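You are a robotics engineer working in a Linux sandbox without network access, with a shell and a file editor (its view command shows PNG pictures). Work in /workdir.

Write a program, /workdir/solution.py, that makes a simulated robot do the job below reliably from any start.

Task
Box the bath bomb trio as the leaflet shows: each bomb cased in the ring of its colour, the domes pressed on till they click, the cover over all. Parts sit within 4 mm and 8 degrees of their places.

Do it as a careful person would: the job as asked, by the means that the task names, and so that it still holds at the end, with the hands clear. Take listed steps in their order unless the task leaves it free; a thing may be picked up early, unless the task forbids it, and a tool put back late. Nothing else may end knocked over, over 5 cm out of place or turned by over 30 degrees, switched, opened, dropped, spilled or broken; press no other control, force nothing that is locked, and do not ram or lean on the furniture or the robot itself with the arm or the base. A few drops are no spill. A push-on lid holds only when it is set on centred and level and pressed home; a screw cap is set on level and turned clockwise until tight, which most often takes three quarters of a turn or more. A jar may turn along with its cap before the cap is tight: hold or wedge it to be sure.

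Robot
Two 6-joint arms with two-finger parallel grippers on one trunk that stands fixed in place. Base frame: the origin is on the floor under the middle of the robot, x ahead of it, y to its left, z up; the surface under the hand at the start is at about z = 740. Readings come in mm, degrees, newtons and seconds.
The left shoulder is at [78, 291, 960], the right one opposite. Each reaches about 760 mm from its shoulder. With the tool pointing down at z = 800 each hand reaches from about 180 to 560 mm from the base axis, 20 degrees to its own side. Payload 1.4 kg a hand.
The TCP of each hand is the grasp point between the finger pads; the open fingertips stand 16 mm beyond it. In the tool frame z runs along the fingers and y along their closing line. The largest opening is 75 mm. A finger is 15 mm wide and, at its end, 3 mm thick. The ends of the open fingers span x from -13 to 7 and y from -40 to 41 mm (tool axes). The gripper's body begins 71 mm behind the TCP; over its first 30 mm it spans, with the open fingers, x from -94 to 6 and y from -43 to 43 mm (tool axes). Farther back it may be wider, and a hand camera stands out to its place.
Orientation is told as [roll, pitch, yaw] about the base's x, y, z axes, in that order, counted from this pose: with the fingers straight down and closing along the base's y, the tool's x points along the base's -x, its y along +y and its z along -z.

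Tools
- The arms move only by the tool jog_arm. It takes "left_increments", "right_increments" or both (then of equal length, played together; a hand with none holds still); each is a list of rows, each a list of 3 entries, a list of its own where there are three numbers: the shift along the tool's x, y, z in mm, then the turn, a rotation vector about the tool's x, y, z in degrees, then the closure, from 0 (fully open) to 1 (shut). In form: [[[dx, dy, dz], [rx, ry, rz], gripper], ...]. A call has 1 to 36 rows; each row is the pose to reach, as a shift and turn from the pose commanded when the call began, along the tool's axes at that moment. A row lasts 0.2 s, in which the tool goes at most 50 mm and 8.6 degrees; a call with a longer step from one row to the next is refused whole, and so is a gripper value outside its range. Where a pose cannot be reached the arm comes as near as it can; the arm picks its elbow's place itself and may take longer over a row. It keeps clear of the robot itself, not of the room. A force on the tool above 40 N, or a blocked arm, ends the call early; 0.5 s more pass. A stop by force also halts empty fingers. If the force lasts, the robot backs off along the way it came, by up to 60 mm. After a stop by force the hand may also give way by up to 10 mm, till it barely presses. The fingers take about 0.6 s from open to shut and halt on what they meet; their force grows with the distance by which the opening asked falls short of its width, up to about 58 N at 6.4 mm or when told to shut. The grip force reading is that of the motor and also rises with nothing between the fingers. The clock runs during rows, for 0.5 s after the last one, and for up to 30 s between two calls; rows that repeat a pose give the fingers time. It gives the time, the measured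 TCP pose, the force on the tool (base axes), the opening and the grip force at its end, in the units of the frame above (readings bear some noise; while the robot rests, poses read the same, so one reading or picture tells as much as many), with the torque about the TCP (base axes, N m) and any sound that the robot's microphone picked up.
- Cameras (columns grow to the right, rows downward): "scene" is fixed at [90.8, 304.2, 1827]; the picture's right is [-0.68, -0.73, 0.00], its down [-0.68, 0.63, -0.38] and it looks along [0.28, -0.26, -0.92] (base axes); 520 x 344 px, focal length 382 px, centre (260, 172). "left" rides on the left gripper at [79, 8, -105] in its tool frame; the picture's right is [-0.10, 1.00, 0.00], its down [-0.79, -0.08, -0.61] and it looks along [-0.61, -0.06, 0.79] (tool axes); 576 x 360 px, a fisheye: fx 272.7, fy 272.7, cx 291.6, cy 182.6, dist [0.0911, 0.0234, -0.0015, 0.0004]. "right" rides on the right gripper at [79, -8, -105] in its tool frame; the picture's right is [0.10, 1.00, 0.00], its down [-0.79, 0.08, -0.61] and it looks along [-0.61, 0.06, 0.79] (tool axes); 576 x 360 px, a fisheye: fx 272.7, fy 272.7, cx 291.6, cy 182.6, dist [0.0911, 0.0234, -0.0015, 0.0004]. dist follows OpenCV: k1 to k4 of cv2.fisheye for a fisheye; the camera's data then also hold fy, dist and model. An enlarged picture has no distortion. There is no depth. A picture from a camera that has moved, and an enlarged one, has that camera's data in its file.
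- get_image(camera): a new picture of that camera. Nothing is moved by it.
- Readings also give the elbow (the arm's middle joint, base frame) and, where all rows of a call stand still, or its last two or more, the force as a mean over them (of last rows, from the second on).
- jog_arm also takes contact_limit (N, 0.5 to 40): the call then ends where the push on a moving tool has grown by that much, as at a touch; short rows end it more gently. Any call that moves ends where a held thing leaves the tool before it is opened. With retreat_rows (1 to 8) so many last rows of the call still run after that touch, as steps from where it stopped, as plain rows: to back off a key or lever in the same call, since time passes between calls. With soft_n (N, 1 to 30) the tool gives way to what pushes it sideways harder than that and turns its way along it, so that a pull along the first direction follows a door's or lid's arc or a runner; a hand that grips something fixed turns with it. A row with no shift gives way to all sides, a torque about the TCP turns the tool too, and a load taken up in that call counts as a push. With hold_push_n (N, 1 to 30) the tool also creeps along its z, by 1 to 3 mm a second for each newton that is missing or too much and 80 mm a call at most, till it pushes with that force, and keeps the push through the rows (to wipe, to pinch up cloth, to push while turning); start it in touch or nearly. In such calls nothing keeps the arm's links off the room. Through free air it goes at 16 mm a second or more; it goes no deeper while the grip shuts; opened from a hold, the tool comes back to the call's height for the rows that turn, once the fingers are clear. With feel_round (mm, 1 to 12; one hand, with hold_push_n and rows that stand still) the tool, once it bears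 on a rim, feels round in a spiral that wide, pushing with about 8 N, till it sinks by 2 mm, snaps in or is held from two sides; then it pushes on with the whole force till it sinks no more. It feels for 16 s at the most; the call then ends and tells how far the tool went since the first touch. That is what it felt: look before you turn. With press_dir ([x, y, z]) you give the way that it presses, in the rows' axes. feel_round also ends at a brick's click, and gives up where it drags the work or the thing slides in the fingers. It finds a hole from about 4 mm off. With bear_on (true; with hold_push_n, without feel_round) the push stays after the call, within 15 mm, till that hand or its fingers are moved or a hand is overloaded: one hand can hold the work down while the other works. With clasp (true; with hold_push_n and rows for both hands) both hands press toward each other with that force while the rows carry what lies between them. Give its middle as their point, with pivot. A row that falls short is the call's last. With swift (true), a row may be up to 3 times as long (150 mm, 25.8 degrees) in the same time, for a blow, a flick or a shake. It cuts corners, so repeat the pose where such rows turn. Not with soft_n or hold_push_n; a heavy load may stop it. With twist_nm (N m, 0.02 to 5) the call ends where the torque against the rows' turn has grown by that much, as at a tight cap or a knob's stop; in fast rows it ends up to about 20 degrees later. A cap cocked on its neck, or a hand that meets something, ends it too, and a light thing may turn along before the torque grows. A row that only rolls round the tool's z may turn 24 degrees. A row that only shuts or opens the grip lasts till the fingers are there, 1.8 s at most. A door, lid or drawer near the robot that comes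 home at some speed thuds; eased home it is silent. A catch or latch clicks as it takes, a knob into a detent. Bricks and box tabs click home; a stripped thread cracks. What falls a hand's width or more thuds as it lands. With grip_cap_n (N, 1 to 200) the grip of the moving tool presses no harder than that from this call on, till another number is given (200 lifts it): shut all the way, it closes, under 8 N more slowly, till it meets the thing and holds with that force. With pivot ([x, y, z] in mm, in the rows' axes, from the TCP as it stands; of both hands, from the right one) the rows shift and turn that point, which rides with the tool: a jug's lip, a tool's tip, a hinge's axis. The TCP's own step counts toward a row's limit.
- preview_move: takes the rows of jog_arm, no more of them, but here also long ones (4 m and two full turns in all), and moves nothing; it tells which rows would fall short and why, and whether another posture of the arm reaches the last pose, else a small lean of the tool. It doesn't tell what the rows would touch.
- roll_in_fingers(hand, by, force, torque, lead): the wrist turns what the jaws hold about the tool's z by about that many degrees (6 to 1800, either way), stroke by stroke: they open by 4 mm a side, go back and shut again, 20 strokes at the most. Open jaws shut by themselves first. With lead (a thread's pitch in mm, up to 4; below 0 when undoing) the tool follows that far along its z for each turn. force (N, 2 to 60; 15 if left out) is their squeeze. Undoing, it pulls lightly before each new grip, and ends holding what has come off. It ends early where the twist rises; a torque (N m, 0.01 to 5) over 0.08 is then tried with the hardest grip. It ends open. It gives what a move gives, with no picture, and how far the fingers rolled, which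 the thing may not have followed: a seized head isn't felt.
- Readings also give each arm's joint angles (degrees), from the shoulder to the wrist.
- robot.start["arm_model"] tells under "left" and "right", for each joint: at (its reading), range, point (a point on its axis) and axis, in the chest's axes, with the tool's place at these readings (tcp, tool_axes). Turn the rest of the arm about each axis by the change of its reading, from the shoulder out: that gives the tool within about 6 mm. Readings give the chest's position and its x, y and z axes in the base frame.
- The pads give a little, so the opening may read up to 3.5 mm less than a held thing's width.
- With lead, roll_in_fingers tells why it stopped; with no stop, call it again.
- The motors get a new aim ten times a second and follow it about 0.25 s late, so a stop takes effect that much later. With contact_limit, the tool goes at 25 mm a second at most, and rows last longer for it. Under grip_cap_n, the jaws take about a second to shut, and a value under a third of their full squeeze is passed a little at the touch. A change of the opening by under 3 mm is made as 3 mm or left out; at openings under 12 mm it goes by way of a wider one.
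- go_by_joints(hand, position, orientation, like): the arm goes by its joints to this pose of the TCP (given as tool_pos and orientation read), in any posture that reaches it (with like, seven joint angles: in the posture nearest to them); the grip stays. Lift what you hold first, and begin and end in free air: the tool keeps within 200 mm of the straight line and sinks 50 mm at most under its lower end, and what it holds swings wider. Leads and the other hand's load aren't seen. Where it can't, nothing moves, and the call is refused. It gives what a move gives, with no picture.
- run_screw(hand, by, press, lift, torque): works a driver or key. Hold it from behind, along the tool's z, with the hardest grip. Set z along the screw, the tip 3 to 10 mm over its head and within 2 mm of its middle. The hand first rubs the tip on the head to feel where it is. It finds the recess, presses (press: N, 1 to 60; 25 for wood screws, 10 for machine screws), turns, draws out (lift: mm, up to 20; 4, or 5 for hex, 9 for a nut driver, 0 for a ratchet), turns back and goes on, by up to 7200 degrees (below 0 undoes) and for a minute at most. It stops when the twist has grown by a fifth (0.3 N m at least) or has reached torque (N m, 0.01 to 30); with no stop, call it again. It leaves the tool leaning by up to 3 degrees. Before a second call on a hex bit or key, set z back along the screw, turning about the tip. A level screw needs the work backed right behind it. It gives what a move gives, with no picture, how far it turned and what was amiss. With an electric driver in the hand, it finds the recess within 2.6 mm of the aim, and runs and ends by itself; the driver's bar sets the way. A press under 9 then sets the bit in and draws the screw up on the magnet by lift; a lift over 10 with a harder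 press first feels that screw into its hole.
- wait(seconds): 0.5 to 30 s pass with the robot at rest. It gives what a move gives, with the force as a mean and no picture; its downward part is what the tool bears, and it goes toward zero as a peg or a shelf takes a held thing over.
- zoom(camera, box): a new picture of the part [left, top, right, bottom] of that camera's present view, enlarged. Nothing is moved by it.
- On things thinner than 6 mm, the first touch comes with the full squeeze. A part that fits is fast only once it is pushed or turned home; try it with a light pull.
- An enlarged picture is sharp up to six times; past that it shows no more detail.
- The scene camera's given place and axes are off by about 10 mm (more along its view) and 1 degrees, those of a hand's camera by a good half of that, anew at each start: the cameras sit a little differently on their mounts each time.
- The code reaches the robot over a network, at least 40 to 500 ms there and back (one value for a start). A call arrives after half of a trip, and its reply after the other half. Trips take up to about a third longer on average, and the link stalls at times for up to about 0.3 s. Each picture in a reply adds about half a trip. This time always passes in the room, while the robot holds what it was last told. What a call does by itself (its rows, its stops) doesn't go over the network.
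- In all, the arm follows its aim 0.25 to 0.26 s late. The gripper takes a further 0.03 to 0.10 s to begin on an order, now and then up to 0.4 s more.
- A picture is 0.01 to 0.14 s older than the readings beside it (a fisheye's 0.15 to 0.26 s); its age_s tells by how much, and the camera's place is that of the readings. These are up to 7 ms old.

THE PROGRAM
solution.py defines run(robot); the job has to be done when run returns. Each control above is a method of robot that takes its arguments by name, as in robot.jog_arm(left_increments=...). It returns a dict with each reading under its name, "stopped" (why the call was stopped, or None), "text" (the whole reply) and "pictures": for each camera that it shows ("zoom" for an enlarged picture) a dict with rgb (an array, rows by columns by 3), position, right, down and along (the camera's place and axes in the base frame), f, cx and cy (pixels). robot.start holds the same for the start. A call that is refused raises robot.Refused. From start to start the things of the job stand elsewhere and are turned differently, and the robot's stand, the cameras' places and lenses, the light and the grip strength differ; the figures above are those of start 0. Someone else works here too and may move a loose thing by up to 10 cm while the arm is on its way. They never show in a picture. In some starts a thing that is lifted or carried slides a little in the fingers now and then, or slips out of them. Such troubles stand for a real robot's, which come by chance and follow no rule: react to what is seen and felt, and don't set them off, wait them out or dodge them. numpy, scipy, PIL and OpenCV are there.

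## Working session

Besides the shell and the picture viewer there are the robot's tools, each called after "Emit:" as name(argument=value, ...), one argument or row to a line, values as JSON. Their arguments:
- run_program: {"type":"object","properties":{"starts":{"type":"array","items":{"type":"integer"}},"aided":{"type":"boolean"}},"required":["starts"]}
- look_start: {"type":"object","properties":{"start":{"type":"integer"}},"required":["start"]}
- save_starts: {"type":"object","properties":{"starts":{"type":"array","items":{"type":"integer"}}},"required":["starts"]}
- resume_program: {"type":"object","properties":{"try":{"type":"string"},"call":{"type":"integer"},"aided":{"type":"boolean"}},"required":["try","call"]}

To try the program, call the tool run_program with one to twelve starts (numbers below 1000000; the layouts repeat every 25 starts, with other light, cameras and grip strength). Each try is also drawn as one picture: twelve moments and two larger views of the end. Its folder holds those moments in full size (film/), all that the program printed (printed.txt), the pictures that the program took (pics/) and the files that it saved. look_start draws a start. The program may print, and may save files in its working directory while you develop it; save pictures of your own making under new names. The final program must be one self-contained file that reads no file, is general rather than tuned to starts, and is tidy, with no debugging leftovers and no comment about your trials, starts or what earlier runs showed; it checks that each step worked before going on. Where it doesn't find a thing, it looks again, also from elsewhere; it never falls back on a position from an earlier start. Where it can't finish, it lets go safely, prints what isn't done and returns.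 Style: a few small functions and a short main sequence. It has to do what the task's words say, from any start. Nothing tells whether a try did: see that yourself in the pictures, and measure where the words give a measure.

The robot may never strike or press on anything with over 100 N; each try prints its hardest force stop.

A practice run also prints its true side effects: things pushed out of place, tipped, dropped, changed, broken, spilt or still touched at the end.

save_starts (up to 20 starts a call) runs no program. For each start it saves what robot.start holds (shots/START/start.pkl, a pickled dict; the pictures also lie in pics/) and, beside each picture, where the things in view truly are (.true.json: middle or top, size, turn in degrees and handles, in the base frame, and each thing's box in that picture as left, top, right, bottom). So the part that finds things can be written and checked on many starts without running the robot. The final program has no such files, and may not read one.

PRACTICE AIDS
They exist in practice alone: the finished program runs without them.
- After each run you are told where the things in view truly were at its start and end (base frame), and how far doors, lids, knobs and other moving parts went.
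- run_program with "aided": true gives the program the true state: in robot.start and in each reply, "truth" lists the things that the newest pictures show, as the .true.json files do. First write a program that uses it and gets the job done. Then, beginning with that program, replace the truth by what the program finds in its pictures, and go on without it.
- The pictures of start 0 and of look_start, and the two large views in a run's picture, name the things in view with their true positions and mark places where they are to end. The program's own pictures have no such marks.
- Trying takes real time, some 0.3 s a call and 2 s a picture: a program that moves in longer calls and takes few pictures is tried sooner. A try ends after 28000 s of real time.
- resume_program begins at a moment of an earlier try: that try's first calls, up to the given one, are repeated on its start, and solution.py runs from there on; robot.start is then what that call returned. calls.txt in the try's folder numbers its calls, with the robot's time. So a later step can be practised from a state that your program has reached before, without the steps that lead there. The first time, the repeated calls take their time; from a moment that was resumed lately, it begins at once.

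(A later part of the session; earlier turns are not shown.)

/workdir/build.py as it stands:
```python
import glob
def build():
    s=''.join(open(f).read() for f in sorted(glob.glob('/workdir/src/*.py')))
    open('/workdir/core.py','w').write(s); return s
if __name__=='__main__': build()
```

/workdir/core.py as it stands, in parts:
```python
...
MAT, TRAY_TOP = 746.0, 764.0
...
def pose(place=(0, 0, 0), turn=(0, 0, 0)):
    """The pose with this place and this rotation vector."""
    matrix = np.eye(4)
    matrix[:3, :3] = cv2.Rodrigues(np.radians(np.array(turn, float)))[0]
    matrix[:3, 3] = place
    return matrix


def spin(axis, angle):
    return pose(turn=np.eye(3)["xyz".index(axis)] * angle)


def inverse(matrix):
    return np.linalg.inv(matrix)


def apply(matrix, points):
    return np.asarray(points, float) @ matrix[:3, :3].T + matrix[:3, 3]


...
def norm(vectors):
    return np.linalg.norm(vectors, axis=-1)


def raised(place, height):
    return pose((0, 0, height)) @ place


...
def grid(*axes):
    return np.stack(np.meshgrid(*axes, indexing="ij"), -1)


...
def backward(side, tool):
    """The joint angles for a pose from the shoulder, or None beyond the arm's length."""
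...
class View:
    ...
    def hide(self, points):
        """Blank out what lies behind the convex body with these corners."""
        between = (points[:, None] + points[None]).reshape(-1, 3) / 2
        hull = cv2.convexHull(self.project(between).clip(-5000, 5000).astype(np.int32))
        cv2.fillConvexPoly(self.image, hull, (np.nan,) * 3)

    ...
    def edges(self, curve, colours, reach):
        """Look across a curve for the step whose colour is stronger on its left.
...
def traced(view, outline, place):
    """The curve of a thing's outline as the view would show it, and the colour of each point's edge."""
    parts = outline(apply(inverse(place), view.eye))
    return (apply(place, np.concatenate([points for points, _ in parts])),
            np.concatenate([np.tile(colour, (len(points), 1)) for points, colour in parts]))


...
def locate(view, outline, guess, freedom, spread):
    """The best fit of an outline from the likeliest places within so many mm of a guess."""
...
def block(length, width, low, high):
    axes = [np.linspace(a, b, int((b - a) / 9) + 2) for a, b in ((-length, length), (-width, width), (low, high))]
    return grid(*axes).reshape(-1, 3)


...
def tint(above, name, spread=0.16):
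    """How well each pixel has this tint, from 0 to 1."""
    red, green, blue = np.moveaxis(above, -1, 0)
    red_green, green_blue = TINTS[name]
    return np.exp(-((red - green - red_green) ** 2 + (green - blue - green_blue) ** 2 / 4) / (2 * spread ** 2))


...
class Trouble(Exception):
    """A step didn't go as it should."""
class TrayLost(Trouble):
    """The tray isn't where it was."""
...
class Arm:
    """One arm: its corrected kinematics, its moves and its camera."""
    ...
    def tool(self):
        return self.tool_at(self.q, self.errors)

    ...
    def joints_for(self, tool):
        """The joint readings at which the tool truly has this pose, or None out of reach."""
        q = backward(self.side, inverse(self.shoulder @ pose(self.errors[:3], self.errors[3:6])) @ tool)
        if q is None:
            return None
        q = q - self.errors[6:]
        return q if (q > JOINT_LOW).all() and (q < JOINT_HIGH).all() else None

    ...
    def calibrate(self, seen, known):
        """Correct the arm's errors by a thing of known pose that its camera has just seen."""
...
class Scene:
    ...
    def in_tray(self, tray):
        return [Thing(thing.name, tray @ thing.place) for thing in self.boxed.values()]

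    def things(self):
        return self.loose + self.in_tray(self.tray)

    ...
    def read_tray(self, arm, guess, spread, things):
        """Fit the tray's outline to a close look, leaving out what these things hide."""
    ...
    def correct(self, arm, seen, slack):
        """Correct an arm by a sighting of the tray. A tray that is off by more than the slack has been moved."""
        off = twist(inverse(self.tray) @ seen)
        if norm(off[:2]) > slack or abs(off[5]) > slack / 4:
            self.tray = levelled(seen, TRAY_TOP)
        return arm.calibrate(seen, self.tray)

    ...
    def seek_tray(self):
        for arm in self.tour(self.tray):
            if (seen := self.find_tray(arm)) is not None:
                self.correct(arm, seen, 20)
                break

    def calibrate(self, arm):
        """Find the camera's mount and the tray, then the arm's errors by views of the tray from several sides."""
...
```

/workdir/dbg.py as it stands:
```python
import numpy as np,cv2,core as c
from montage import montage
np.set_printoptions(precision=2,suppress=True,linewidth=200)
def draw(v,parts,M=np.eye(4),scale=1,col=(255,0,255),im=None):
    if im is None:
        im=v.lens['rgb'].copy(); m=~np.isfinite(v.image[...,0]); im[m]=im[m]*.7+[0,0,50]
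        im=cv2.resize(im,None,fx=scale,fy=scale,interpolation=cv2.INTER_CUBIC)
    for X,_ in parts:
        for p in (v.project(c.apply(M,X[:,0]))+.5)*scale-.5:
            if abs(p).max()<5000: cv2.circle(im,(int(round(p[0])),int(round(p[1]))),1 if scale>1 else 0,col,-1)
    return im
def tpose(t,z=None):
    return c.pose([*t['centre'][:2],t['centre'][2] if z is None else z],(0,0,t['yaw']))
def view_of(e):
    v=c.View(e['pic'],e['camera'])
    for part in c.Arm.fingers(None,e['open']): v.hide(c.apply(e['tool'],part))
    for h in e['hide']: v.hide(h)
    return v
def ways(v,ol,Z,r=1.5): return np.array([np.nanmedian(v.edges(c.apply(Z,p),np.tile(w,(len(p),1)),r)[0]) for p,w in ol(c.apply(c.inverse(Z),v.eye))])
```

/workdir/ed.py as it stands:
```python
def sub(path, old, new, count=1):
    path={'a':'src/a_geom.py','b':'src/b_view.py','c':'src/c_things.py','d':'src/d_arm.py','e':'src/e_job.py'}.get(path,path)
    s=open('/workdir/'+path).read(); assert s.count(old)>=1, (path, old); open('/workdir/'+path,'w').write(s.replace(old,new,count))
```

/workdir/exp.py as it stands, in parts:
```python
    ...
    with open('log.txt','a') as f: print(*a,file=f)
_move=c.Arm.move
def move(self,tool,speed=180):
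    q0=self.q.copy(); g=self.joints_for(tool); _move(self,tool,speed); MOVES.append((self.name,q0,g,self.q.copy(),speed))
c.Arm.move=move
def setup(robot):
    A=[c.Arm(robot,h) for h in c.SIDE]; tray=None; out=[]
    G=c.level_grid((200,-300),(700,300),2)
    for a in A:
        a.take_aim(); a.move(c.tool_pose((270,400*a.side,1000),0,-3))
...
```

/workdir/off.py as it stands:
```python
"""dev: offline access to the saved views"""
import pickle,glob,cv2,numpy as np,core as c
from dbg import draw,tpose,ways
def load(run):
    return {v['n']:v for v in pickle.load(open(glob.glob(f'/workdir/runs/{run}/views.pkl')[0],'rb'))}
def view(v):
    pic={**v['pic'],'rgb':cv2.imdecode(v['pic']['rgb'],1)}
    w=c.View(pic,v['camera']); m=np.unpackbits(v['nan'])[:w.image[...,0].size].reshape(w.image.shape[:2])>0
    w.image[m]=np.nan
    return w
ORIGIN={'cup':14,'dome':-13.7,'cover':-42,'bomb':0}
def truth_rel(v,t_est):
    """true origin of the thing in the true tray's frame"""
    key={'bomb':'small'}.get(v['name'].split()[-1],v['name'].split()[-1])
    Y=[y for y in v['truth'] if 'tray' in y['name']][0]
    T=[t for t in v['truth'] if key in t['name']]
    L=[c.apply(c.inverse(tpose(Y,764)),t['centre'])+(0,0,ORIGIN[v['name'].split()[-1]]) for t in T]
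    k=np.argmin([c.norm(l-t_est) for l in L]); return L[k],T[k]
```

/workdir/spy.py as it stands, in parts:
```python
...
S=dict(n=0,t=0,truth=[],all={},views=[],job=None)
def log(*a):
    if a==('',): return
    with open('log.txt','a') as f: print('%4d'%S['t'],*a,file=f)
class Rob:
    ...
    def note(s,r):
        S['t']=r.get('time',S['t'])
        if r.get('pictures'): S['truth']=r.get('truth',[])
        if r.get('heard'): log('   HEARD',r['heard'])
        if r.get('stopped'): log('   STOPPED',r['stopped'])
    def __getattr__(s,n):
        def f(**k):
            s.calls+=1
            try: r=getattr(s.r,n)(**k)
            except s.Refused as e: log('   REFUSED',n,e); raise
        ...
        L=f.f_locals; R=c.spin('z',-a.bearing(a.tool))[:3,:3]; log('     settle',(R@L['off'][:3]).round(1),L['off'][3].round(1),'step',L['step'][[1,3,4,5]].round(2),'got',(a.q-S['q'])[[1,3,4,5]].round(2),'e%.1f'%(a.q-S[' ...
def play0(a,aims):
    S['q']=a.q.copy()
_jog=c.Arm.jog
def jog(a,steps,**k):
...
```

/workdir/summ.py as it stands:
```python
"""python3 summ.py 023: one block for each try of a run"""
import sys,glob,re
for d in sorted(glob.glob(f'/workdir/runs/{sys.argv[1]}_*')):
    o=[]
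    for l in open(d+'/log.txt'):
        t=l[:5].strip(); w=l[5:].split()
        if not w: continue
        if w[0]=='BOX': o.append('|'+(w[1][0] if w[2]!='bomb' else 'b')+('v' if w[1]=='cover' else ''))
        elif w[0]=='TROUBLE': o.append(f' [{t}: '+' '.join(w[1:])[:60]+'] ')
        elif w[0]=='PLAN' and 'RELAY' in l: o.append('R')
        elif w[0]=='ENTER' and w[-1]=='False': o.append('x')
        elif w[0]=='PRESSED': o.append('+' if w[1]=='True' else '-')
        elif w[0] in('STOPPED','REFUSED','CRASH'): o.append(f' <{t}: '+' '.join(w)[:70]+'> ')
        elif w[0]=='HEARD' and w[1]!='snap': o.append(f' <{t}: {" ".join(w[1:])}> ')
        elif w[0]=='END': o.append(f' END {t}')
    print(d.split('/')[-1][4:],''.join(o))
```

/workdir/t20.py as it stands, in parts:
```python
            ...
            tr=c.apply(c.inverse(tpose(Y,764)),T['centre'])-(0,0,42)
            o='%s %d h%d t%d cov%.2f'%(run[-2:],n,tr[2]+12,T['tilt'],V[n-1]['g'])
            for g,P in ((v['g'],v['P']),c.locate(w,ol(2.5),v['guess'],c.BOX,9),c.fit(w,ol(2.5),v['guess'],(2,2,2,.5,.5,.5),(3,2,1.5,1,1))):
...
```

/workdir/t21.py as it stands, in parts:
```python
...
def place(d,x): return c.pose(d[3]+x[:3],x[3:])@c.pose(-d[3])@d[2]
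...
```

View /workdir/v/a.png

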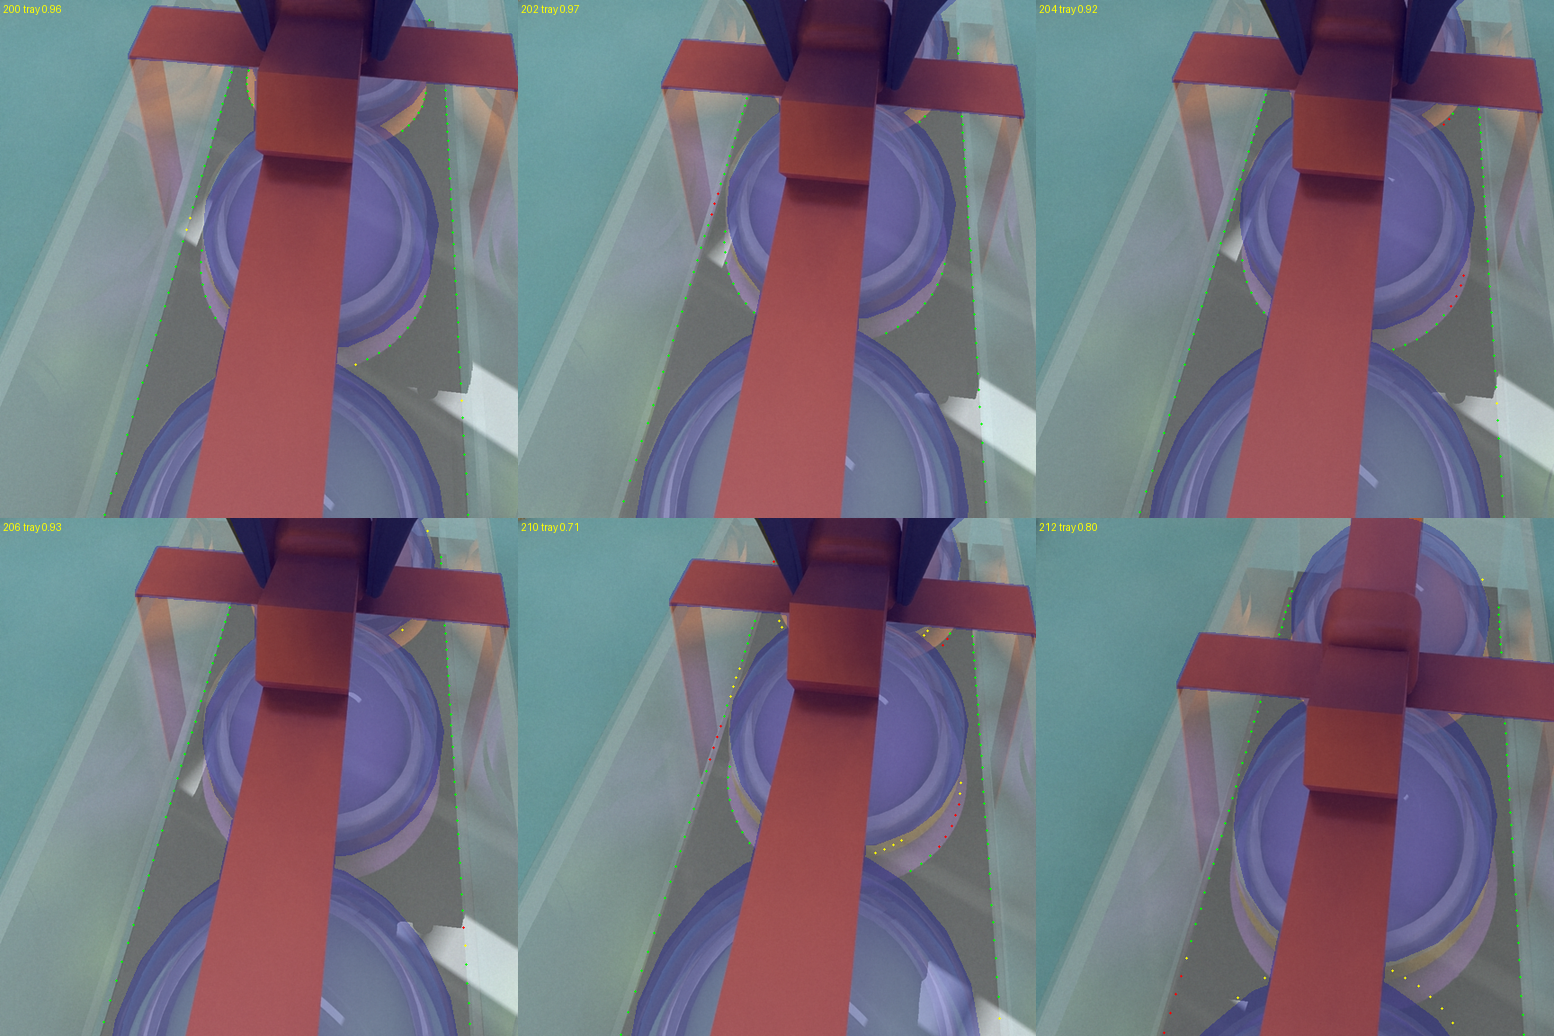

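```bash
cd /workdir && ls runs | tail -22 | tr '\n' ' '; cat > t28.py <<'E'
from off import *
import sys
def rim(w,cov,a,b):
    for turn,out,half in ((0,108,40),(90,40,108),(180,108,40),(270,40,108)):
        for z in (0,62):
            box=c.grid((out-b,out+a),(-half,half),(z-1.5,z+1.5)).reshape(-1,3)
            w.hide(c.apply(cov@c.spin('z',turn),box))
for run in sys.argv[1:]:
    V=load(run)
    for n,v in V.items():
        if v['name']=='tray' and n-1 in V and V[n-1]['name']=='cover' and V[n-1]['who']=='measure':
            w=view(v); cov=V[n-1]['P']
            m=cv2.dilate(np.uint8(c.tint(np.log(w.image),'ribbon',.2)>.2),np.ones((7,7)))>0; w.image[m]=np.nan
            Y=[y for y in v['truth'] if 'tray' in y['name']][0]; T=[y for y in v['truth'] if 'cover' in y['name']][0]
            tr=c.apply(c.inverse(tpose(Y,764)),T['centre'])-(0,0,42)
            o='%s %d h%d t%d'%(run[-2:],n,tr[2]+12,T['tilt'])
            R=[c.locate(w,c.veiled_tray_outline,v['guess'],c.BOX,9)]
            rim(w,cov,1,3)
            R.append(c.locate(w,c.veiled_tray_outline,v['guess'],c.BOX,9))
            R.append(c.fit(w,c.veiled_tray_outline,v['guess'],(2,2,.3,.05,.05,.3),(4,2.5,1.5,1,1)))
            for g,P in R:
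                rel=c.inverse(P)@cov; mid=c.apply(rel,(0,0,42))-(0,0,42)
                C,col=c.traced(w,c.veiled_tray_outline,P); _,s,_=w.edges(C,col,1)
                o+=' | %.2f %3d/%3d %s'%(g,np.isfinite(s[:360]).sum(),np.isfinite(s[360:]).sum(),' '.join('%4.1f'%x for x in mid-tr))
            print(o)
E
python3 t28.py 028_start0 028_start5 028_start12 028_start21 028_start22
```

```text
020_start21 021_start0 021_start21 022_start0 022_start21 023_start0 023_start12 023_start20 023_start21 023_start22 023_start5 024_start21 025_start20 025_start21 026_start22 027_start22 028_start0 028_start12 028_start20 028_start21 028_start22 028_start5 t0 196 h74 t1 | 1.00  27/ 75  0.2  0.7 -0.3 | 1.00  27/ 75  0.2  0.7 -0.3 | 1.00  28/ 75 -0.1  0.2 -0.1
t0 198 h59 t0 | 0.97  27/ 78  0.2  0.4 -0.1 | 0.97  27/ 78  0.2  0.4 -0.1 | 0.97  27/ 78  0.0  0.1  0.1
t0 200 h29 t0 | 0.96  29/ 71  0.3  1.0  0.5 | 0.96  29/ 71  0.3  1.0  0.5 | 0.96  29/ 71  0.3  0.6  0.6
t0 202 h14 t0 | 0.97  20/  0  0.6  0.6  0.3 | 0.42  21/  0  0.4  0.6 -0.3 | 0.40  20/  0  0.5  0.4 -0.1
t0 204 h14 t0 | 0.92  19/  0  1.8 -0.5  5.2 | 0.42  20/  1 -0.2 -0.0 -0.2 | 0.42  20/  1 -0.1  0.1  0.2
t0 206 h12 t0 | 0.93   1/  0 11.1  2.0  6.5 | 0.42  23/  0 -0.0  0.6 -0.3 | 0.36  20/  1  0.5  0.6  2.0
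t0 208 h10 t1 | 0.80  33/  0  2.0 -2.2  6.7 | 0.54  30/  0 -0.3 -1.0 -0.5 | 0.42  31/  0  0.7 -0.8  2.8
t0 210 h6 t3 | 0.71  29/  0  2.3 -0.7  5.9 | 0.50  29/  1 -0.3 -0.5  0.2 | 0.36  29/  1  0.6 -0.2  3.3
t0 212 h6 t3 | 0.80   8/  1 20.4  1.3 12.1 | 0.50  29/ 16 -0.6 -0.7 -0.5 | 0.38  27/  1  0.6 -0.1  2.7
t0 215 h6 t3 | 0.77  19/  0  5.3 -0.6 14.8 | 0.56  29/  3  0.1 -0.2  0.0 | 0.44  27/  0  0.6 -0.3  2.8
t0 222 h74 t1 | 0.90  39/ 74 -0.9 -0.4 -0.3 | 0.90  39/ 74 -0.9 -0.4 -0.3 | 0.55  35/ 73  0.8 -1.6  2.8
t0 224 h59 t1 | 0.97  33/ 75 -0.3  0.2  0.3 | 0.97  33/ 75 -0.3  0.2  0.3 | 0.95  33/ 75 -0.3 -0.2  1.3
t0 226 h29 t1 | 0.95  32/ 64 -0.3 -0.4  0.5 | 0.95  32/ 65 -0.3 -0.4  0.5 | 0.95  32/ 68 -0.3 -0.6  0.8
t0 228 h14 t1 | 0.98  21/  1 -0.1  0.2  1.2 | 0.44  21/  1 -0.3 -0.1 -0.4 | 0.42  21/  0  0.1  0.1  0.9
t0 230 h14 t1 | 0.84  23/ 34  3.0 -1.9  8.2 | 0.98  21/ 34  0.4 -0.7  0.1 | 0.96  20/ 34  0.6 -0.9  1.3
t0 232 h14 t1 | 0.94   1/  0 11.0  1.0  4.9 | 0.44  23/  1 -0.1 -0.2 -0.2 | 0.44  23/  1  0.3  0.1  1.3
t0 234 h12 t0 | 0.77  24/  1  7.7  3.5  6.2 | 0.56  37/  1  0.2 -0.5 -0.4 | 0.60  36/  7  0.7 -0.2  1.7
t0 236 h8 t3 | 0.79  31/  0  2.5 -0.7  6.2 | 0.44  26/  1 -0.2 -0.1 -0.4 | 0.40  27/  0  0.2  0.1  1.5
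t0 238 h6 t3 | 0.78  25/  0  3.4 -1.3  9.1 | 0.50  28/  1  0.2 -0.2 -0.0 | 0.46  27/  1  0.6 -0.1  1.8
t0 241 h6 t3 | 0.71  31/  0  3.5 -1.7 10.6 | 0.68  35/  3  0.4 -0.2  0.5 | 0.64  34/  2  0.6 -0.1  2.0
t0 249 h76 t1 | 0.92  36/ 72 -0.0 -0.6  0.4 | 0.92  36/ 72 -0.0 -0.6  0.4 | 0.92  35/ 72 -0.4 -1.1  1.1
t0 251 h59 t1 | 0.98  30/ 74 -0.4 -0.5 -0.2 | 0.98  30/ 74 -0.4 -0.5 -0.2 | 0.98  30/ 75 -0.6 -0.9  0.2
t0 253 h28 t1 | 0.94  32/ 36 -0.3 -0.3  0.4 | 0.95  30/ 45 -0.3 -0.3  0.6 | 0.94  30/ 58 -0.3 -0.4  0.9
t0 255 h13 t0 | 0.89   4/  0 13.9  1.3  7.0 | 0.56  21/ 12 -0.2  0.3  0.7 | 0.42  20/  1 -0.0 -0.4  1.5
t0 257 h13 t1 | 0.91  21/  0  0.9 -1.0  4.3 | 0.46  23/  1 -0.4 -0.7  0.3 | 0.46  23/  1 -0.0 -0.4  1.5
t0 259 h14 t1 | 0.87  23/  2  3.4 -1.5  6.8 | 0.94  22/ 27  0.9  0.2 -0.0 | 0.78  22/ 18  1.4 -0.2  1.6
t0 261 h14 t1 | 0.85  24/  0  3.2 -1.6  6.7 | 0.92  23/ 23  0.9  0.4 -0.1 | 0.72  22/ 15  1.4 -0.1  1.7
t0 263 h4 t1 | 0.89  16/  0  4.1 -0.2  9.4 | 0.40  21/  0  0.1 -0.6 -0.6 | 0.40  20/  0  0.8 -0.5  1.4
t0 265 h0 t0 | 0.87   8/  2 10.2  2.2  9.3 | 0.66  31/  2  0.5 -0.4  0.6 | 0.62  31/  1  0.9 -0.4  2.0
t5 223 h78 t1 | 0.78  27/ 13  0.0 -0.5 -0.6 | 0.76  27/ 13 -0.0 -0.5 -0.6 | 0.56  31/ 12 -2.0  1.8 -1.8
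t5 225 h59 t1 | 0.75  62/ 15  0.5  0.0  0.0 | 0.73  62/ 15  0.5  0.0  0.0 | 0.56  60/ 15 -0.8  1.1 -1.1
t5 227 h30 t1 | 0.81  64/ 34  0.2 -0.0 -0.5 | 0.88  64/ 34  0.2 -0.1 -0.5 | 0.75  63/ 33 -0.8  0.8 -1.5
t5 229 h16 t1 | 0.91  96/ 51  0.1  0.3 -0.7 | 0.93  95/ 52  0.0  0.5 -0.8 | 0.83  96/ 51 -0.6  0.6 -1.6
t5 231 h17 t1 | 0.91  73/ 48  0.2  0.1 -0.0 | 0.92  74/ 48  0.1 -0.6  0.3 | 0.82  72/ 48 -0.5  0.2 -0.5
t5 233 h18 t1 | 0.94  64/ 38 -0.1  0.6 -0.5 | 0.97  63/ 38 -0.1  0.2 -0.4 | 0.88  62/ 43 -0.6  0.8 -0.7
t5 235 h6 t1 | 0.90  93/ 54  0.0  0.9 -0.3 | 0.90  93/ 54 -0.0  1.1 -0.5 | 0.90  95/ 55 -0.4  0.7 -0.3
t5 237 h0 t0 | 0.92  72/ 13  0.7  0.5  0.2 | 0.95  72/ 13  0.7  0.6  0.2 | 0.87  73/ 12  0.3  0.9 -0.1
12 211 h70 t1 | 0.90  20/ 26 -0.4 -0.6  0.5 | 0.88  20/ 26 -0.4 -0.7  0.6 | 0.90  22/ 27 -2.7 -0.6  1.7
12 213 h38 t3 | 0.52  13/  0  0.3  4.6  6.9 | 0.32   9/ 31 -1.7  0.1  3.5 | 0.28  11/ 31 -1.2  0.8  1.3
12 220 h79 t1 | 0.76  14/ 24 -1.5  3.4 11.2 | 0.76  14/ 24 -1.5  3.4 11.2 | 0.72  13/ 23  4.3  5.2  3.7
12 222 h65 t1 | 0.76  10/ 28 -0.7 -0.0  0.9 | 0.76  10/ 28 -0.7 -0.0  0.9 | 0.74  10/ 27  0.3  1.2 -0.3
12 224 h26 t1 | 0.89  12/ 34 -3.3 -0.9  4.4 | 0.94  14/ 33 -0.4  0.8 -0.4 | 0.96  15/ 33 -0.3  0.7 -0.8
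12 226 h11 t0 | 0.82  17/ 18 -2.0 -1.0  4.9 | 0.66  19/ 17  0.9 -0.3  0.3 | 0.68  19/ 18  0.8 -0.4  0.2
12 228 h14 t0 | 0.93  20/  0  0.2 -0.9  0.4 | 0.36  20/  4  0.1 -0.3  0.4 | 0.28  20/  0  0.5 -0.8 -0.5
12 230 h13 t0 | 0.97  18/  0  0.0 -0.1  0.6 | 0.38  20/  0  0.3 -0.2 -0.1 | 0.36  19/  0  0.2 -0.1  0.0
12 232 h16 t1 | 0.99  21/ 11 -0.4 -0.7 -0.1 | 0.74  21/ 17 -0.2 -1.0 -0.4 | 0.44  21/  1 -0.3 -0.6 -0.5
12 234 h6 t0 | 0.84  16/  0 -2.6 -1.2  4.3 | 0.28  19/  0 -0.2 -0.7  0.3 | 0.26  19/  0 -0.2 -0.7  0.3
12 236 h0 t0 | 0.57  15/  1  0.4 -0.2  0.6 | 0.26  16/ 13  0.8 -0.2 -0.1 | 0.26  15/  1  0.6 -0.2  0.1
12 240 h0 t0 | 0.97  61/  5  0.6 -0.1 -0.0 | 0.99  62/  5  0.5 -0.0 -0.2 | 0.98  60/  5  0.9 -0.8  0.8
21 207 h73 t0 | 0.98  36/ 76  0.3 -0.5  0.7 | 0.98  36/ 76  0.3 -0.5  0.7 | 0.98  38/ 76  1.0 -0.5  0.6
21 209 h59 t0 | 1.00  34/ 76 -0.1 -0.4 -0.1 | 1.00  34/ 76 -0.1 -0.4 -0.1 | 1.00  34/ 76 -0.0 -0.4 -0.1
21 211 h26 t1 | 0.97  28/ 32 -0.7 -0.3  0.2 | 1.00  28/ 32 -0.6 -0.1 -0.2 | 1.00  28/ 32 -0.6 -0.2  0.0
21 213 h12 t0 | 0.90  18/  0 -2.8 -1.3  5.0 | 0.42  21/  0 -0.6 -0.1 -0.4 | 0.40  20/  0 -0.6 -0.1 -0.1
21 215 h12 t0 | 0.94  24/  0 -0.8 -1.0  1.9 | 0.50  25/  0 -0.4 -0.8 -0.1 | 0.42  24/  0 -1.2 -0.9  2.2
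21 217 h12 t1 | 0.96  24/  0 -0.6 -0.8  1.6 | 0.46  24/  0 -0.3 -0.8 -0.1 | 0.40  23/  0 -1.0 -0.8  2.1
21 219 h12 t1 | 0.96  23/  0 -0.5 -0.5  1.1 | 0.46  24/  0 -0.4 -0.3 -0.1 | 0.48  24/  0 -0.9 -0.5  1.7
21 221 h5 t1 | 0.91  18/  0 -2.3 -0.9  5.1 | 0.38  19/  0 -0.2 -0.1  0.5 | 0.38  19/  0 -0.6 -0.2  1.9
21 223 h0 t0 | 0.80  26/  1 -2.4 -1.1  7.7 | 0.66  31/  2  0.2 -0.0  0.4 | 0.58  30/  2 -0.6 -0.0  3.0
21 226 h0 t0 | 0.76  31/  0 -2.7 -1.8  9.2 | 0.76  35/  4 -0.1  0.1  0.6 | 0.62  34/  3 -0.9 -0.2  3.6
21 233 h79 t1 | 0.97  19/ 41 -0.4  0.3 -0.3 | 0.97  19/ 41 -0.4  0.3 -0.3 | 0.97  19/ 41 -0.1  0.1 -0.3
21 235 h58 t1 | 0.99  23/ 69  0.5  0.6  0.1 | 0.99  23/ 69  0.5  0.6  0.1 | 0.99  23/ 69  0.5  0.2  0.2
21 237 h27 t1 | 0.72  28/ 42 -0.7  0.6 -4.8 | 0.98  25/ 67  0.1  0.4 -0.1 | 0.97  25/ 67 -0.0  0.1 -0.1
21 239 h14 t0 | 0.80  19/  1 -1.7  0.2  3.1 | 0.26  19/  0  0.1  0.2  0.0 | 0.26  19/  0  0.1  0.3  0.1
21 241 h15 t1 | 0.89  21/  1 -0.2  0.0  0.5 | 0.36  22/  1 -0.0 -0.2 -0.3 | 0.36  22/  1 -0.0 -0.2 -0.1
21 243 h15 t1 | 0.81  21/ 28 -2.5 -0.2  5.8 | 0.86  21/ 28  0.2  0.3 -0.3 | 0.84  21/ 29  0.1 -0.1  0.1
21 245 h7 t0 | 0.78  17/  0 -3.0  1.0  6.9 | 0.22  18/  0 -0.9  0.1 -0.2 | 0.24  18/  0 -0.8  0.1 -0.1
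21 247 h0 t0 | 0.66  24/  1 -3.4  0.6  9.5 | 0.54  29/  2 -0.9  0.8  0.1 | 0.54  29/  1 -0.9  0.9  0.4
22 226 h70 t1 | 0.98  52/ 57 -0.8  0.6 -0.6 | 0.98  52/ 57 -0.8  0.6 -0.6 | 0.98  53/ 57 -1.4  0.3 -0.1
22 228 h57 t1 | 0.99  51/ 66 -0.5  0.7 -0.2 | 0.99  51/ 66 -0.5  0.7 -0.1 | 0.99  51/ 66 -1.1  0.4  0.1
22 230 h29 t1 | 0.97  64/ 70 -0.3  0.3  0.1 | 0.98  62/ 70 -0.3 -0.0  0.2 | 0.97  63/ 69 -0.8  0.1 -0.0
22 232 h15 t0 | 0.97  76/ 59 -0.5  0.1 -0.5 | 0.99  76/ 59 -0.5  0.4 -0.8 | 0.99  76/ 59 -1.0 -0.1 -0.7
22 234 h15 t1 | 0.97  79/ 66  0.4  0.9 -0.2 | 0.99  79/ 66  0.4  0.8 -0.2 | 0.98  77/ 66  0.0  0.5 -0.1
22 236 h8 t0 | 0.95  77/ 52  0.2  0.2  0.2 | 0.98  77/ 52  0.2  0.5 -0.1 | 0.97  78/ 52 -0.1  0.1 -0.0
22 238 h0 t0 | 0.88  64/  5  0.6  0.3 -0.0 | 0.91  64/  5  0.6  0.8 -0.5 | 0.91  64/  5  0.3  0.1  0.1
```

```bash
cd /workdir && python3 - <<'E'
from ed import sub
sub('c','''TRAY_BODY = block(109, 41, -18, 0)
''','''TRAY_BODY = block(109, 41, -18, 0)
COVER_RIMS = [apply(spin("z", turn), grid((out - 3, out + 1), (-half, half), (z - 1.5, z + 1.5)).reshape(-1, 3))
              for turn, out, half in ((0, 108, 40), (90, 40, 108), (180, 108, 40), (270, 40, 108)) for z in (0, 62)]
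''')
sub('e','''                outline = veiled_tray_outline
''','''                for rim in COVER_RIMS:
                    view.hide(apply(thing.place, rim))
                outline = veiled_tray_outline
''')
sub('e','''self.read_tray(arm, guess, 20, self.in_tray(guess))''','''self.read_tray(arm, guess, 20, self.loose + self.in_tray(guess))''')
sub('e','''        return arm.calibrate(seen, self.tray)

    def see_tray(self, arm, part):
        """Measure the tray under a part. A look through the cover counts only if it is quite plain."""
        score, seen = self.read_tray(arm, self.tray, 9, [*self.things(), part])
        if score < 0.6:
            raise TrayLost("the tray isn't seen where it was")
        return self.tray if part.name == "cover" and score < 0.9 else self.correct(arm, seen, 15)
''','''        self.sighting = arm.calibrate(seen, self.tray)

    def see_tray(self, arm, part):
        """Measure the tray under a part. A low cover hides much of it; the last plain look then holds."""
        score, seen = self.read_tray(arm, self.tray, 9, [*self.things(), part])
        if score > (0.85 if part.name == "cover" else 0.6):
            self.correct(arm, seen, 15)
        elif part.name != "cover" or score < 0.5 and part.place[2, 3] > TRAY_TOP + 55:
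            raise Trouble("the tray isn't seen where it was")
        return self.sighting
''')
sub('e','''        self.tray = None
''','''        self.tray = self.sighting = None    # where the tray stands, and how the last look showed it
''')
sub('e','''            if isinstance(trouble, TrayLost):
                self.seek_tray()
''','''            self.seek_tray()
''')
sub('d','''class TrayLost(Trouble):
    """The tray isn't where it was."""


''','')
E
python3 build.py; grep -n "" runs/028_start12/calls.txt | awk -F'[: ]+' '1' | sed -n 605,635p | cut -c1-260
```

```text
605:605 876.9 s jog_arm
606:606 878.7 s jog_arm
607:607 881.1 s jog_arm
608:608 881.2 s zoom
609:609 882.3 s go_by_joints
610:610 884.1 s jog_arm
611:611 884.2 s zoom
612:612 886.4 s jog_arm
613:613 887.2 s go_by_joints
614:614 889.7 s jog_arm
615:615 889.8 s zoom
616:616 892.6 s jog_arm
617:617 896.5 s jog_arm
618:618 898.4 s jog_arm
619:619 898.5 s zoom
620:620 898.8 s zoom
621:621 901.1 s jog_arm
622:622 901.2 s zoom
623:623 901.5 s zoom
624:624 904.3 s jog_arm
625:625 908.3 s jog_arm
626:626 910.9 s jog_arm
627:627 913.8 s jog_arm
628:628 914.8 s jog_arm
629:629 917.4 s jog_arm
630:630 918.6 s jog_arm
631:631 919.4 s jog_arm
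632:632 920.3 s jog_arm
633:633 921.1 s jog_arm
634:634 921.9 s jog_arm
635:635 927.7 s jog_arm
```

```bash
cd /workdir && cat > t29.py <<'E'
from off import *
np.set_printoptions(suppress=True,linewidth=200,precision=2)
V=load('028_start12'); S=c.inverse(c.pose((60,300,960)))
for a,h in ((210,60),(219,60),(221,30),(223,16)):
    held=c.inverse(V[a]['tool'])@V[a]['P']; tray=V[a+1]['P']
    goal=c.raised(tray@c.pose((0,0,-12))@c.inverse(held),h)
    q0,qg,q1=(c.backward(1,S@T) for T in (V[a]['tool'],goal,V[a+2]['tool']))
    # the tray seen next tells the drift of the corrected frame
    T1=tray@c.inverse(V[a+3]['P'])@V[a+2]['tool']
    print(a,'q',q0,'\n  want',qg-q0,'\n  got ',q1-q0)
E
python3 t29.py
```

```text
Traceback (most recent call last):
  File "/workdir/t29.py", line 10, in <module>
    print(a,'q',q0,'\n  want',qg-q0,'\n  got ',q1-q0)
                              ~~^~~
TypeError: unsupported operand type(s) for -: 'NoneType' and 'NoneType'
```

```bash
cd /workdir && python3 - <<'E'
from ed import sub
sub('spy.py',"""        if r.get('stopped'): log('   STOPPED',r['stopped'])
""","""        if r.get('stopped'): log('   STOPPED',r['stopped'])
        for l in str(r.get('text','')).split('\\n'):
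            if not any(l.startswith(k) for k in ('time','left_','right_','chest','heard')) and l.strip() and l[:25] not in S['all']: S['all'][l[:25]]=1; log('   TEXT',l[:200])
""")
sub('spy.py',"""def play0(a,aims):
    S['q']=a.q.copy()
""","""_move=c.Arm.move
def move(a,tool,speed=180):
    g=a.joints_for(tool); q=a.q.copy()
    try: _move(a,tool,speed)
    finally:
        if g is not None and (abs(a.q-g).max()>1.5 or c.norm(a.tool[:3,3]-tool[:3,3])>10): log('     MOVE',a.name[0],'to',g.round(),'by',(g-q).round(1),'off',(a.q-g).round(1),(a.tool-tool)[:3,3].round())
c.Arm.move=move
""")
E
python3 build.py; cat solution.py
```

```text
import sys; sys.path.insert(0,'/workdir')
from spy import run
```

Emit:
run_program(
  starts=[20,12,24,18],
  aided=true,
)

```text
start 20: the program ran to its end; ended at 1216 s after 700 calls; force stops 0; side effects: none; picture: runs/029_start20/film.png
truly, at the start (base frame, mm): gift tray middle [376.0, -105.0, 755.0], turned -90.0 degrees; case cup middle [220.0, -18.0, 760.0], turned -116.0 degrees; small bath bomb middle [249.0, 260.0, 768.0], turned 173.0 degrees; case cup middle [525.0, 257.0, 754.0], turned 148.0 degrees; small bath bomb middle [253.0, 131.0, 768.0], turned 68.0 degrees; case cup middle [475.0, 172.0, 760.0], turned -91.0 degrees; small bath bomb middle [294.0, 32.0, 768.0], turned -9.0 degrees; ribboned cover middle [452.0, -498.0, 788.0], turned 65.0 degrees; case dome middle [249.0, -130.0, 762.0], turned 32.0 degrees; case dome middle [309.0, -355.0, 762.0], turned 98.0 degrees; case dome middle [201.0, -573.0, 756.0], turned -2.0 degrees; bath bomb board middle [326.0, -105.0, 747.0], turned -90.0 degrees; bath bomb leaflet middle [659.0, -130.0, 873.0], turned -75.0 degrees
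truly, at the end (base frame, mm): gift tray middle [380.0, -116.0, 755.0], turned -89.0 degrees; case cup middle [378.0, -48.0, 766.0], turned -39.0 degrees; small bath bomb middle [377.0, -47.0, 778.0], turned 169.0 degrees; case cup middle [382.0, -186.0, 766.0], turned 95.0 degrees; small bath bomb middle [379.0, -118.0, 778.0], turned 73.0 degrees; case cup middle [380.0, -118.0, 766.0], turned -118.0 degrees; small bath bomb middle [381.0, -185.0, 778.0], turned 17.0 degrees; ribboned cover middle [453.0, -498.0, 788.0], turned 65.0 degrees; case dome middle [378.0, -48.0, 790.0], turned 36.0 degrees; case dome middle [380.0, -118.0, 790.0], turned -169.0 degrees; case dome middle [200.0, -569.0, 756.0], turned 0.0 degrees; bath bomb board middle [326.0, -105.0, 747.0], turned -90.0 degrees
cup, orange ring: the right arm fell short
orange bomb, orange ring: the orange bomb isn't seen where it should be
dome, green ring: the dome isn't seen where it should be
dome, green ring: the dome isn't seen where it should be
dome, green ring: the dome isn't seen where it should be
Not done: dome (green ring), cover (purple ring)

start 12: the program ran to its end; ended at 981 s after 673 calls; force stops 0; side effects: none; picture: runs/029_start12/film.png
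truly, at the start (base frame, mm): gift tray middle [549.0, 40.0, 755.0], turned -90.0 degrees; case cup middle [411.0, 232.0, 760.0], turned 67.0 degrees; small bath bomb middle [677.0, 406.0, 762.0], turned -13.0 degrees; case cup middle [431.0, 444.0, 760.0], turned -85.0 degrees; small bath bomb middle [416.0, 330.0, 768.0], turned -87.0 degrees; case cup middle [597.0, 499.0, 754.0], turned 101.0 degrees; small bath bomb middle [448.0, 124.0, 768.0], turned -129.0 degrees; ribboned cover middle [594.0, -245.0, 788.0], turned -90.0 degrees; case dome middle [420.0, -23.0, 762.0], turned -89.0 degrees; case dome middle [497.0, -253.0, 762.0], turned 105.0 degrees; case dome middle [464.0, -340.0, 762.0], turned -25.0 degrees; bath bomb board middle [499.0, 40.0, 747.0], turned -90.0 degrees
truly, at the end (base frame, mm): gift tray middle [550.0, 39.0, 755.0], turned -90.0 degrees; case cup middle [550.0, 107.0, 766.0], turned 54.0 degrees; small bath bomb middle [549.0, 107.0, 778.0], turned -93.0 degrees; case cup middle [550.0, 38.0, 766.0], turned -165.0 degrees; small bath bomb middle [550.0, 39.0, 778.0], turned -155.0 degrees; case cup middle [550.0, -30.0, 766.0], turned 15.0 degrees; small bath bomb middle [551.0, -30.0, 778.0], turned -166.0 degrees; ribboned cover middle [594.0, -245.0, 788.0], turned -90.0 degrees; case dome middle [550.0, 107.0, 790.0], turned -115.0 degrees; case dome middle [550.0, 38.0, 790.0], turned 179.0 degrees; case dome middle [550.0, -30.0, 790.0], turned 40.0 degrees
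dome, green ring: stopped in row 3 (right hand): the arm was blocked (hand on something outside); the commanded pose is now the measured one
dome, green ring: the dome isn't home
dome, green ring: stopped in row 3 (left hand): the arm was blocked (hand on something outside); the commanded pose is now the measured one
Not done: dome (green ring), cover (purple ring)

start 24: the program ran to its end; ended at 1565 s after 913 calls; force stops 0; side effects: none; picture: runs/029_start24/film.png
truly, at the start (base frame, mm): gift tray middle [502.0, 20.0, 755.0], turned -3.0 degrees; case cup middle [608.0, 131.0, 760.0], turned -66.0 degrees; small bath bomb middle [448.0, 411.0, 768.0], turned 16.0 degrees; case cup middle [627.0, 292.0, 760.0], turned -85.0 degrees; small bath bomb middle [464.0, 336.0, 768.0], turned 29.0 degrees; case cup middle [683.0, 389.0, 760.0], turned -120.0 degrees; small bath bomb middle [533.0, 134.0, 768.0], turned -172.0 degrees; ribboned cover middle [710.0, -311.0, 788.0], turned 102.0 degrees; case dome middle [688.0, -134.0, 762.0], turned -81.0 degrees; case dome middle [489.0, -242.0, 762.0], turned 170.0 degrees; case dome middle [528.0, -374.0, 762.0], turned 157.0 degrees
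truly, at the end (base frame, mm): gift tray middle [511.0, 18.0, 755.0], turned -3.0 degrees; case cup middle [442.0, 21.0, 766.0], turned -88.0 degrees; small bath bomb middle [442.0, 22.0, 778.0], turned -42.0 degrees; case cup middle [510.0, 18.0, 766.0], turned -120.0 degrees; small bath bomb middle [509.0, 18.0, 778.0], turned -12.0 degrees; case cup middle [580.0, 14.0, 766.0], turned -160.0 degrees; small bath bomb middle [579.0, 15.0, 778.0], turned -175.0 degrees; ribboned cover middle [711.0, -311.0, 787.0], turned 102.0 degrees; case dome middle [510.0, 18.0, 790.0], turned -59.0 degrees; case dome middle [442.0, 21.0, 790.0], turned -172.0 degrees; case dome middle [580.0, 14.0, 790.0], turned -170.0 degrees
cup, green ring: the cup doesn't sit right
orange bomb, orange ring: the orange bomb doesn't sit right
orange bomb, orange ring: the orange bomb isn't seen where it should be
dome, green ring: stopped in row 3 (left hand): the arm was blocked (hand on something outside); the commanded pose is now the measured one
dome, green ring: the dome isn't home
dome, green ring: stopped in row 3 (left hand): the arm was blocked (hand on something outside); the commanded pose is now the measured one
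Not done: dome (green ring), cover (purple ring)

start 18: the program ran to its end; ended at 581 s after 340 calls; force stops 0; side effects: none; picture: runs/029_start18/film.png
truly, at the start (base frame, mm): gift tray middle [501.0, -78.0, 755.0], turned -108.0 degrees; case cup middle [629.0, 110.0, 760.0], turned -64.0 degrees; small bath bomb middle [621.0, 403.0, 762.0], turned -80.0 degrees; case cup middle [637.0, 201.0, 760.0], turned 43.0 degrees; small bath bomb middle [485.0, 241.0, 768.0], turned -172.0 degrees; case cup middle [712.0, 342.0, 760.0], turned -98.0 degrees; small bath bomb middle [496.0, 159.0, 768.0], turned -1.0 degrees; ribboned cover middle [651.0, -334.0, 788.0], turned -90.0 degrees; case dome middle [471.0, -264.0, 762.0], turned -7.0 degrees; case dome middle [461.0, -412.0, 762.0], turned 110.0 degrees; case dome middle [552.0, -390.0, 762.0], turned 5.0 degrees
truly, at the end (base frame, mm): gift tray middle [514.0, -82.0, 755.0], turned -113.0 degrees; case cup middle [541.0, -19.0, 766.0], turned -66.0 degrees; small bath bomb middle [621.0, 403.0, 762.0], turned -80.0 degrees; case cup middle [513.0, -81.0, 766.0], turned -20.0 degrees; small bath bomb middle [485.0, 240.0, 768.0], turned -172.0 degrees; case cup middle [712.0, 342.0, 760.0], turned -98.0 degrees; small bath bomb middle [496.0, 158.0, 768.0], turned -1.0 degrees; ribboned cover middle [651.0, -334.0, 788.0], turned -90.0 degrees; case dome middle [471.0, -264.0, 762.0], turned -7.0 degrees; case dome middle [461.0, -412.0, 762.0], turned 110.0 degrees; case dome middle [552.0, -390.0, 762.0], turned 5.0 degrees
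cup, orange ring: the cup doesn't go in
cup, green ring: no hand can bring the cup to its place
cup, green ring: no hand can bring the cup to its place
cup, green ring: no hand can bring the cup to its place
Not done: cup (green ring), orange bomb (orange ring), purple bomb (purple ring), green bomb (green ring), dome (orange ring), dome (purple ring), dome (green ring), cover (purple ring)
```

```bash
cd /workdir; python3 summ.py 029; grep -h "TEXT" runs/029_*/log.txt | cut -c1-220 | sort -k3 | uniq -f1 | head -20; grep -c MOVE runs/029_*/log.txt; grep -h MOVE runs/029_start12/log.txt | head -40
```

```text
start12 |c|cx|c|b|b|b|d+|d+|d <820: STOPPED stopped in row 3 (right hand): the arm was blocked (hand on so>  [820: stopped in row 3 (right hand): the arm was blocked (hand on ] |d- [893: the dome isn't home] |d <963: STOPPED stopped in row 3 (left hand): the arm was blocked (hand on som>  [963: stopped in row 3 (left hand): the arm was blocked (hand on s]  END 981
start18 |cxxx [288: the cup doesn't go in] |cx|c|c [536: no hand can bring the cup to its place] |c [558: no hand can bring the cup to its place] |c [565: no hand can bring the cup to its place]  END 580
start20 |c [162: the right arm fell short] |cR|c|c|b [497: the orange bomb isn't seen where it should be] |b|b|b|d+|d+|d [921: the dome isn't seen where it should be] |d [1036: the dome isn't seen where it should be] |d [1155: the dome isn't seen where it should be]  END 1216
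start24 |c|c|c [476: the cup doesn't sit right] |cx|b [633: the orange bomb doesn't sit right] |b [650: the orange bomb isn't seen where it should be] |b|b|b|d+|dR+|d <1255: STOPPED stopped in row 3 (left hand): the arm was blocked (hand on som>  [1255: stopped in row 3 (left hand): the arm was blocked (hand on s] |d- [1385: the dome isn't home] |d <1479: STOPPED stopped in row 3 (left hand): the arm was blocked (hand on som>  [1479: stopped in row 3 (left hand): the arm was blocked (hand on s]  END 1565
 431    TEXT 1.02 times; it has an f, cx and cy of its own
 428    TEXT 1.03 times; it has an f, cx and cy of its own
 378    TEXT 1.04 times; it has an f, cx and cy of its own
 309    TEXT 1.05 times; it has an f, cx and cy of its own
 319    TEXT 1.06 times; it has an f, cx and cy of its own
 386    TEXT 1.07 times; it has an f, cx and cy of its own
 386    TEXT 1.08 times; it has an f, cx and cy of its own
 392    TEXT 1.09 times; it has an f, cx and cy of its own
 274    TEXT 1.11 times; it has an f, cx and cy of its own
 268    TEXT 1.12 times; it has an f, cx and cy of its own
 244    TEXT 1.14 times; it has an f, cx and cy of its own
 511    TEXT 1.15 times; it has an f, cx and cy of its own
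 235    TEXT 1.16 times; it has an f, cx and cy of its own
 232    TEXT 1.22 times; it has an f, cx and cy of its own
 228    TEXT 1.31 times; it has an f, cx and cy of its own
 257    TEXT 1.34 times; it has an f, cx and cy of its own
 353    TEXT 1.36 times; it has an f, cx and cy of its own
 250    TEXT 1.37 times; it has an f, cx and cy of its own
 246    TEXT 1.38 times; it has an f, cx and cy of its own
 507    TEXT 1.41 times; it has an f, cx and cy of its own
runs/029_start12/log.txt:0
runs/029_start18/log.txt:0
runs/029_start20/log.txt:5
runs/029_start24/log.txt:4
```

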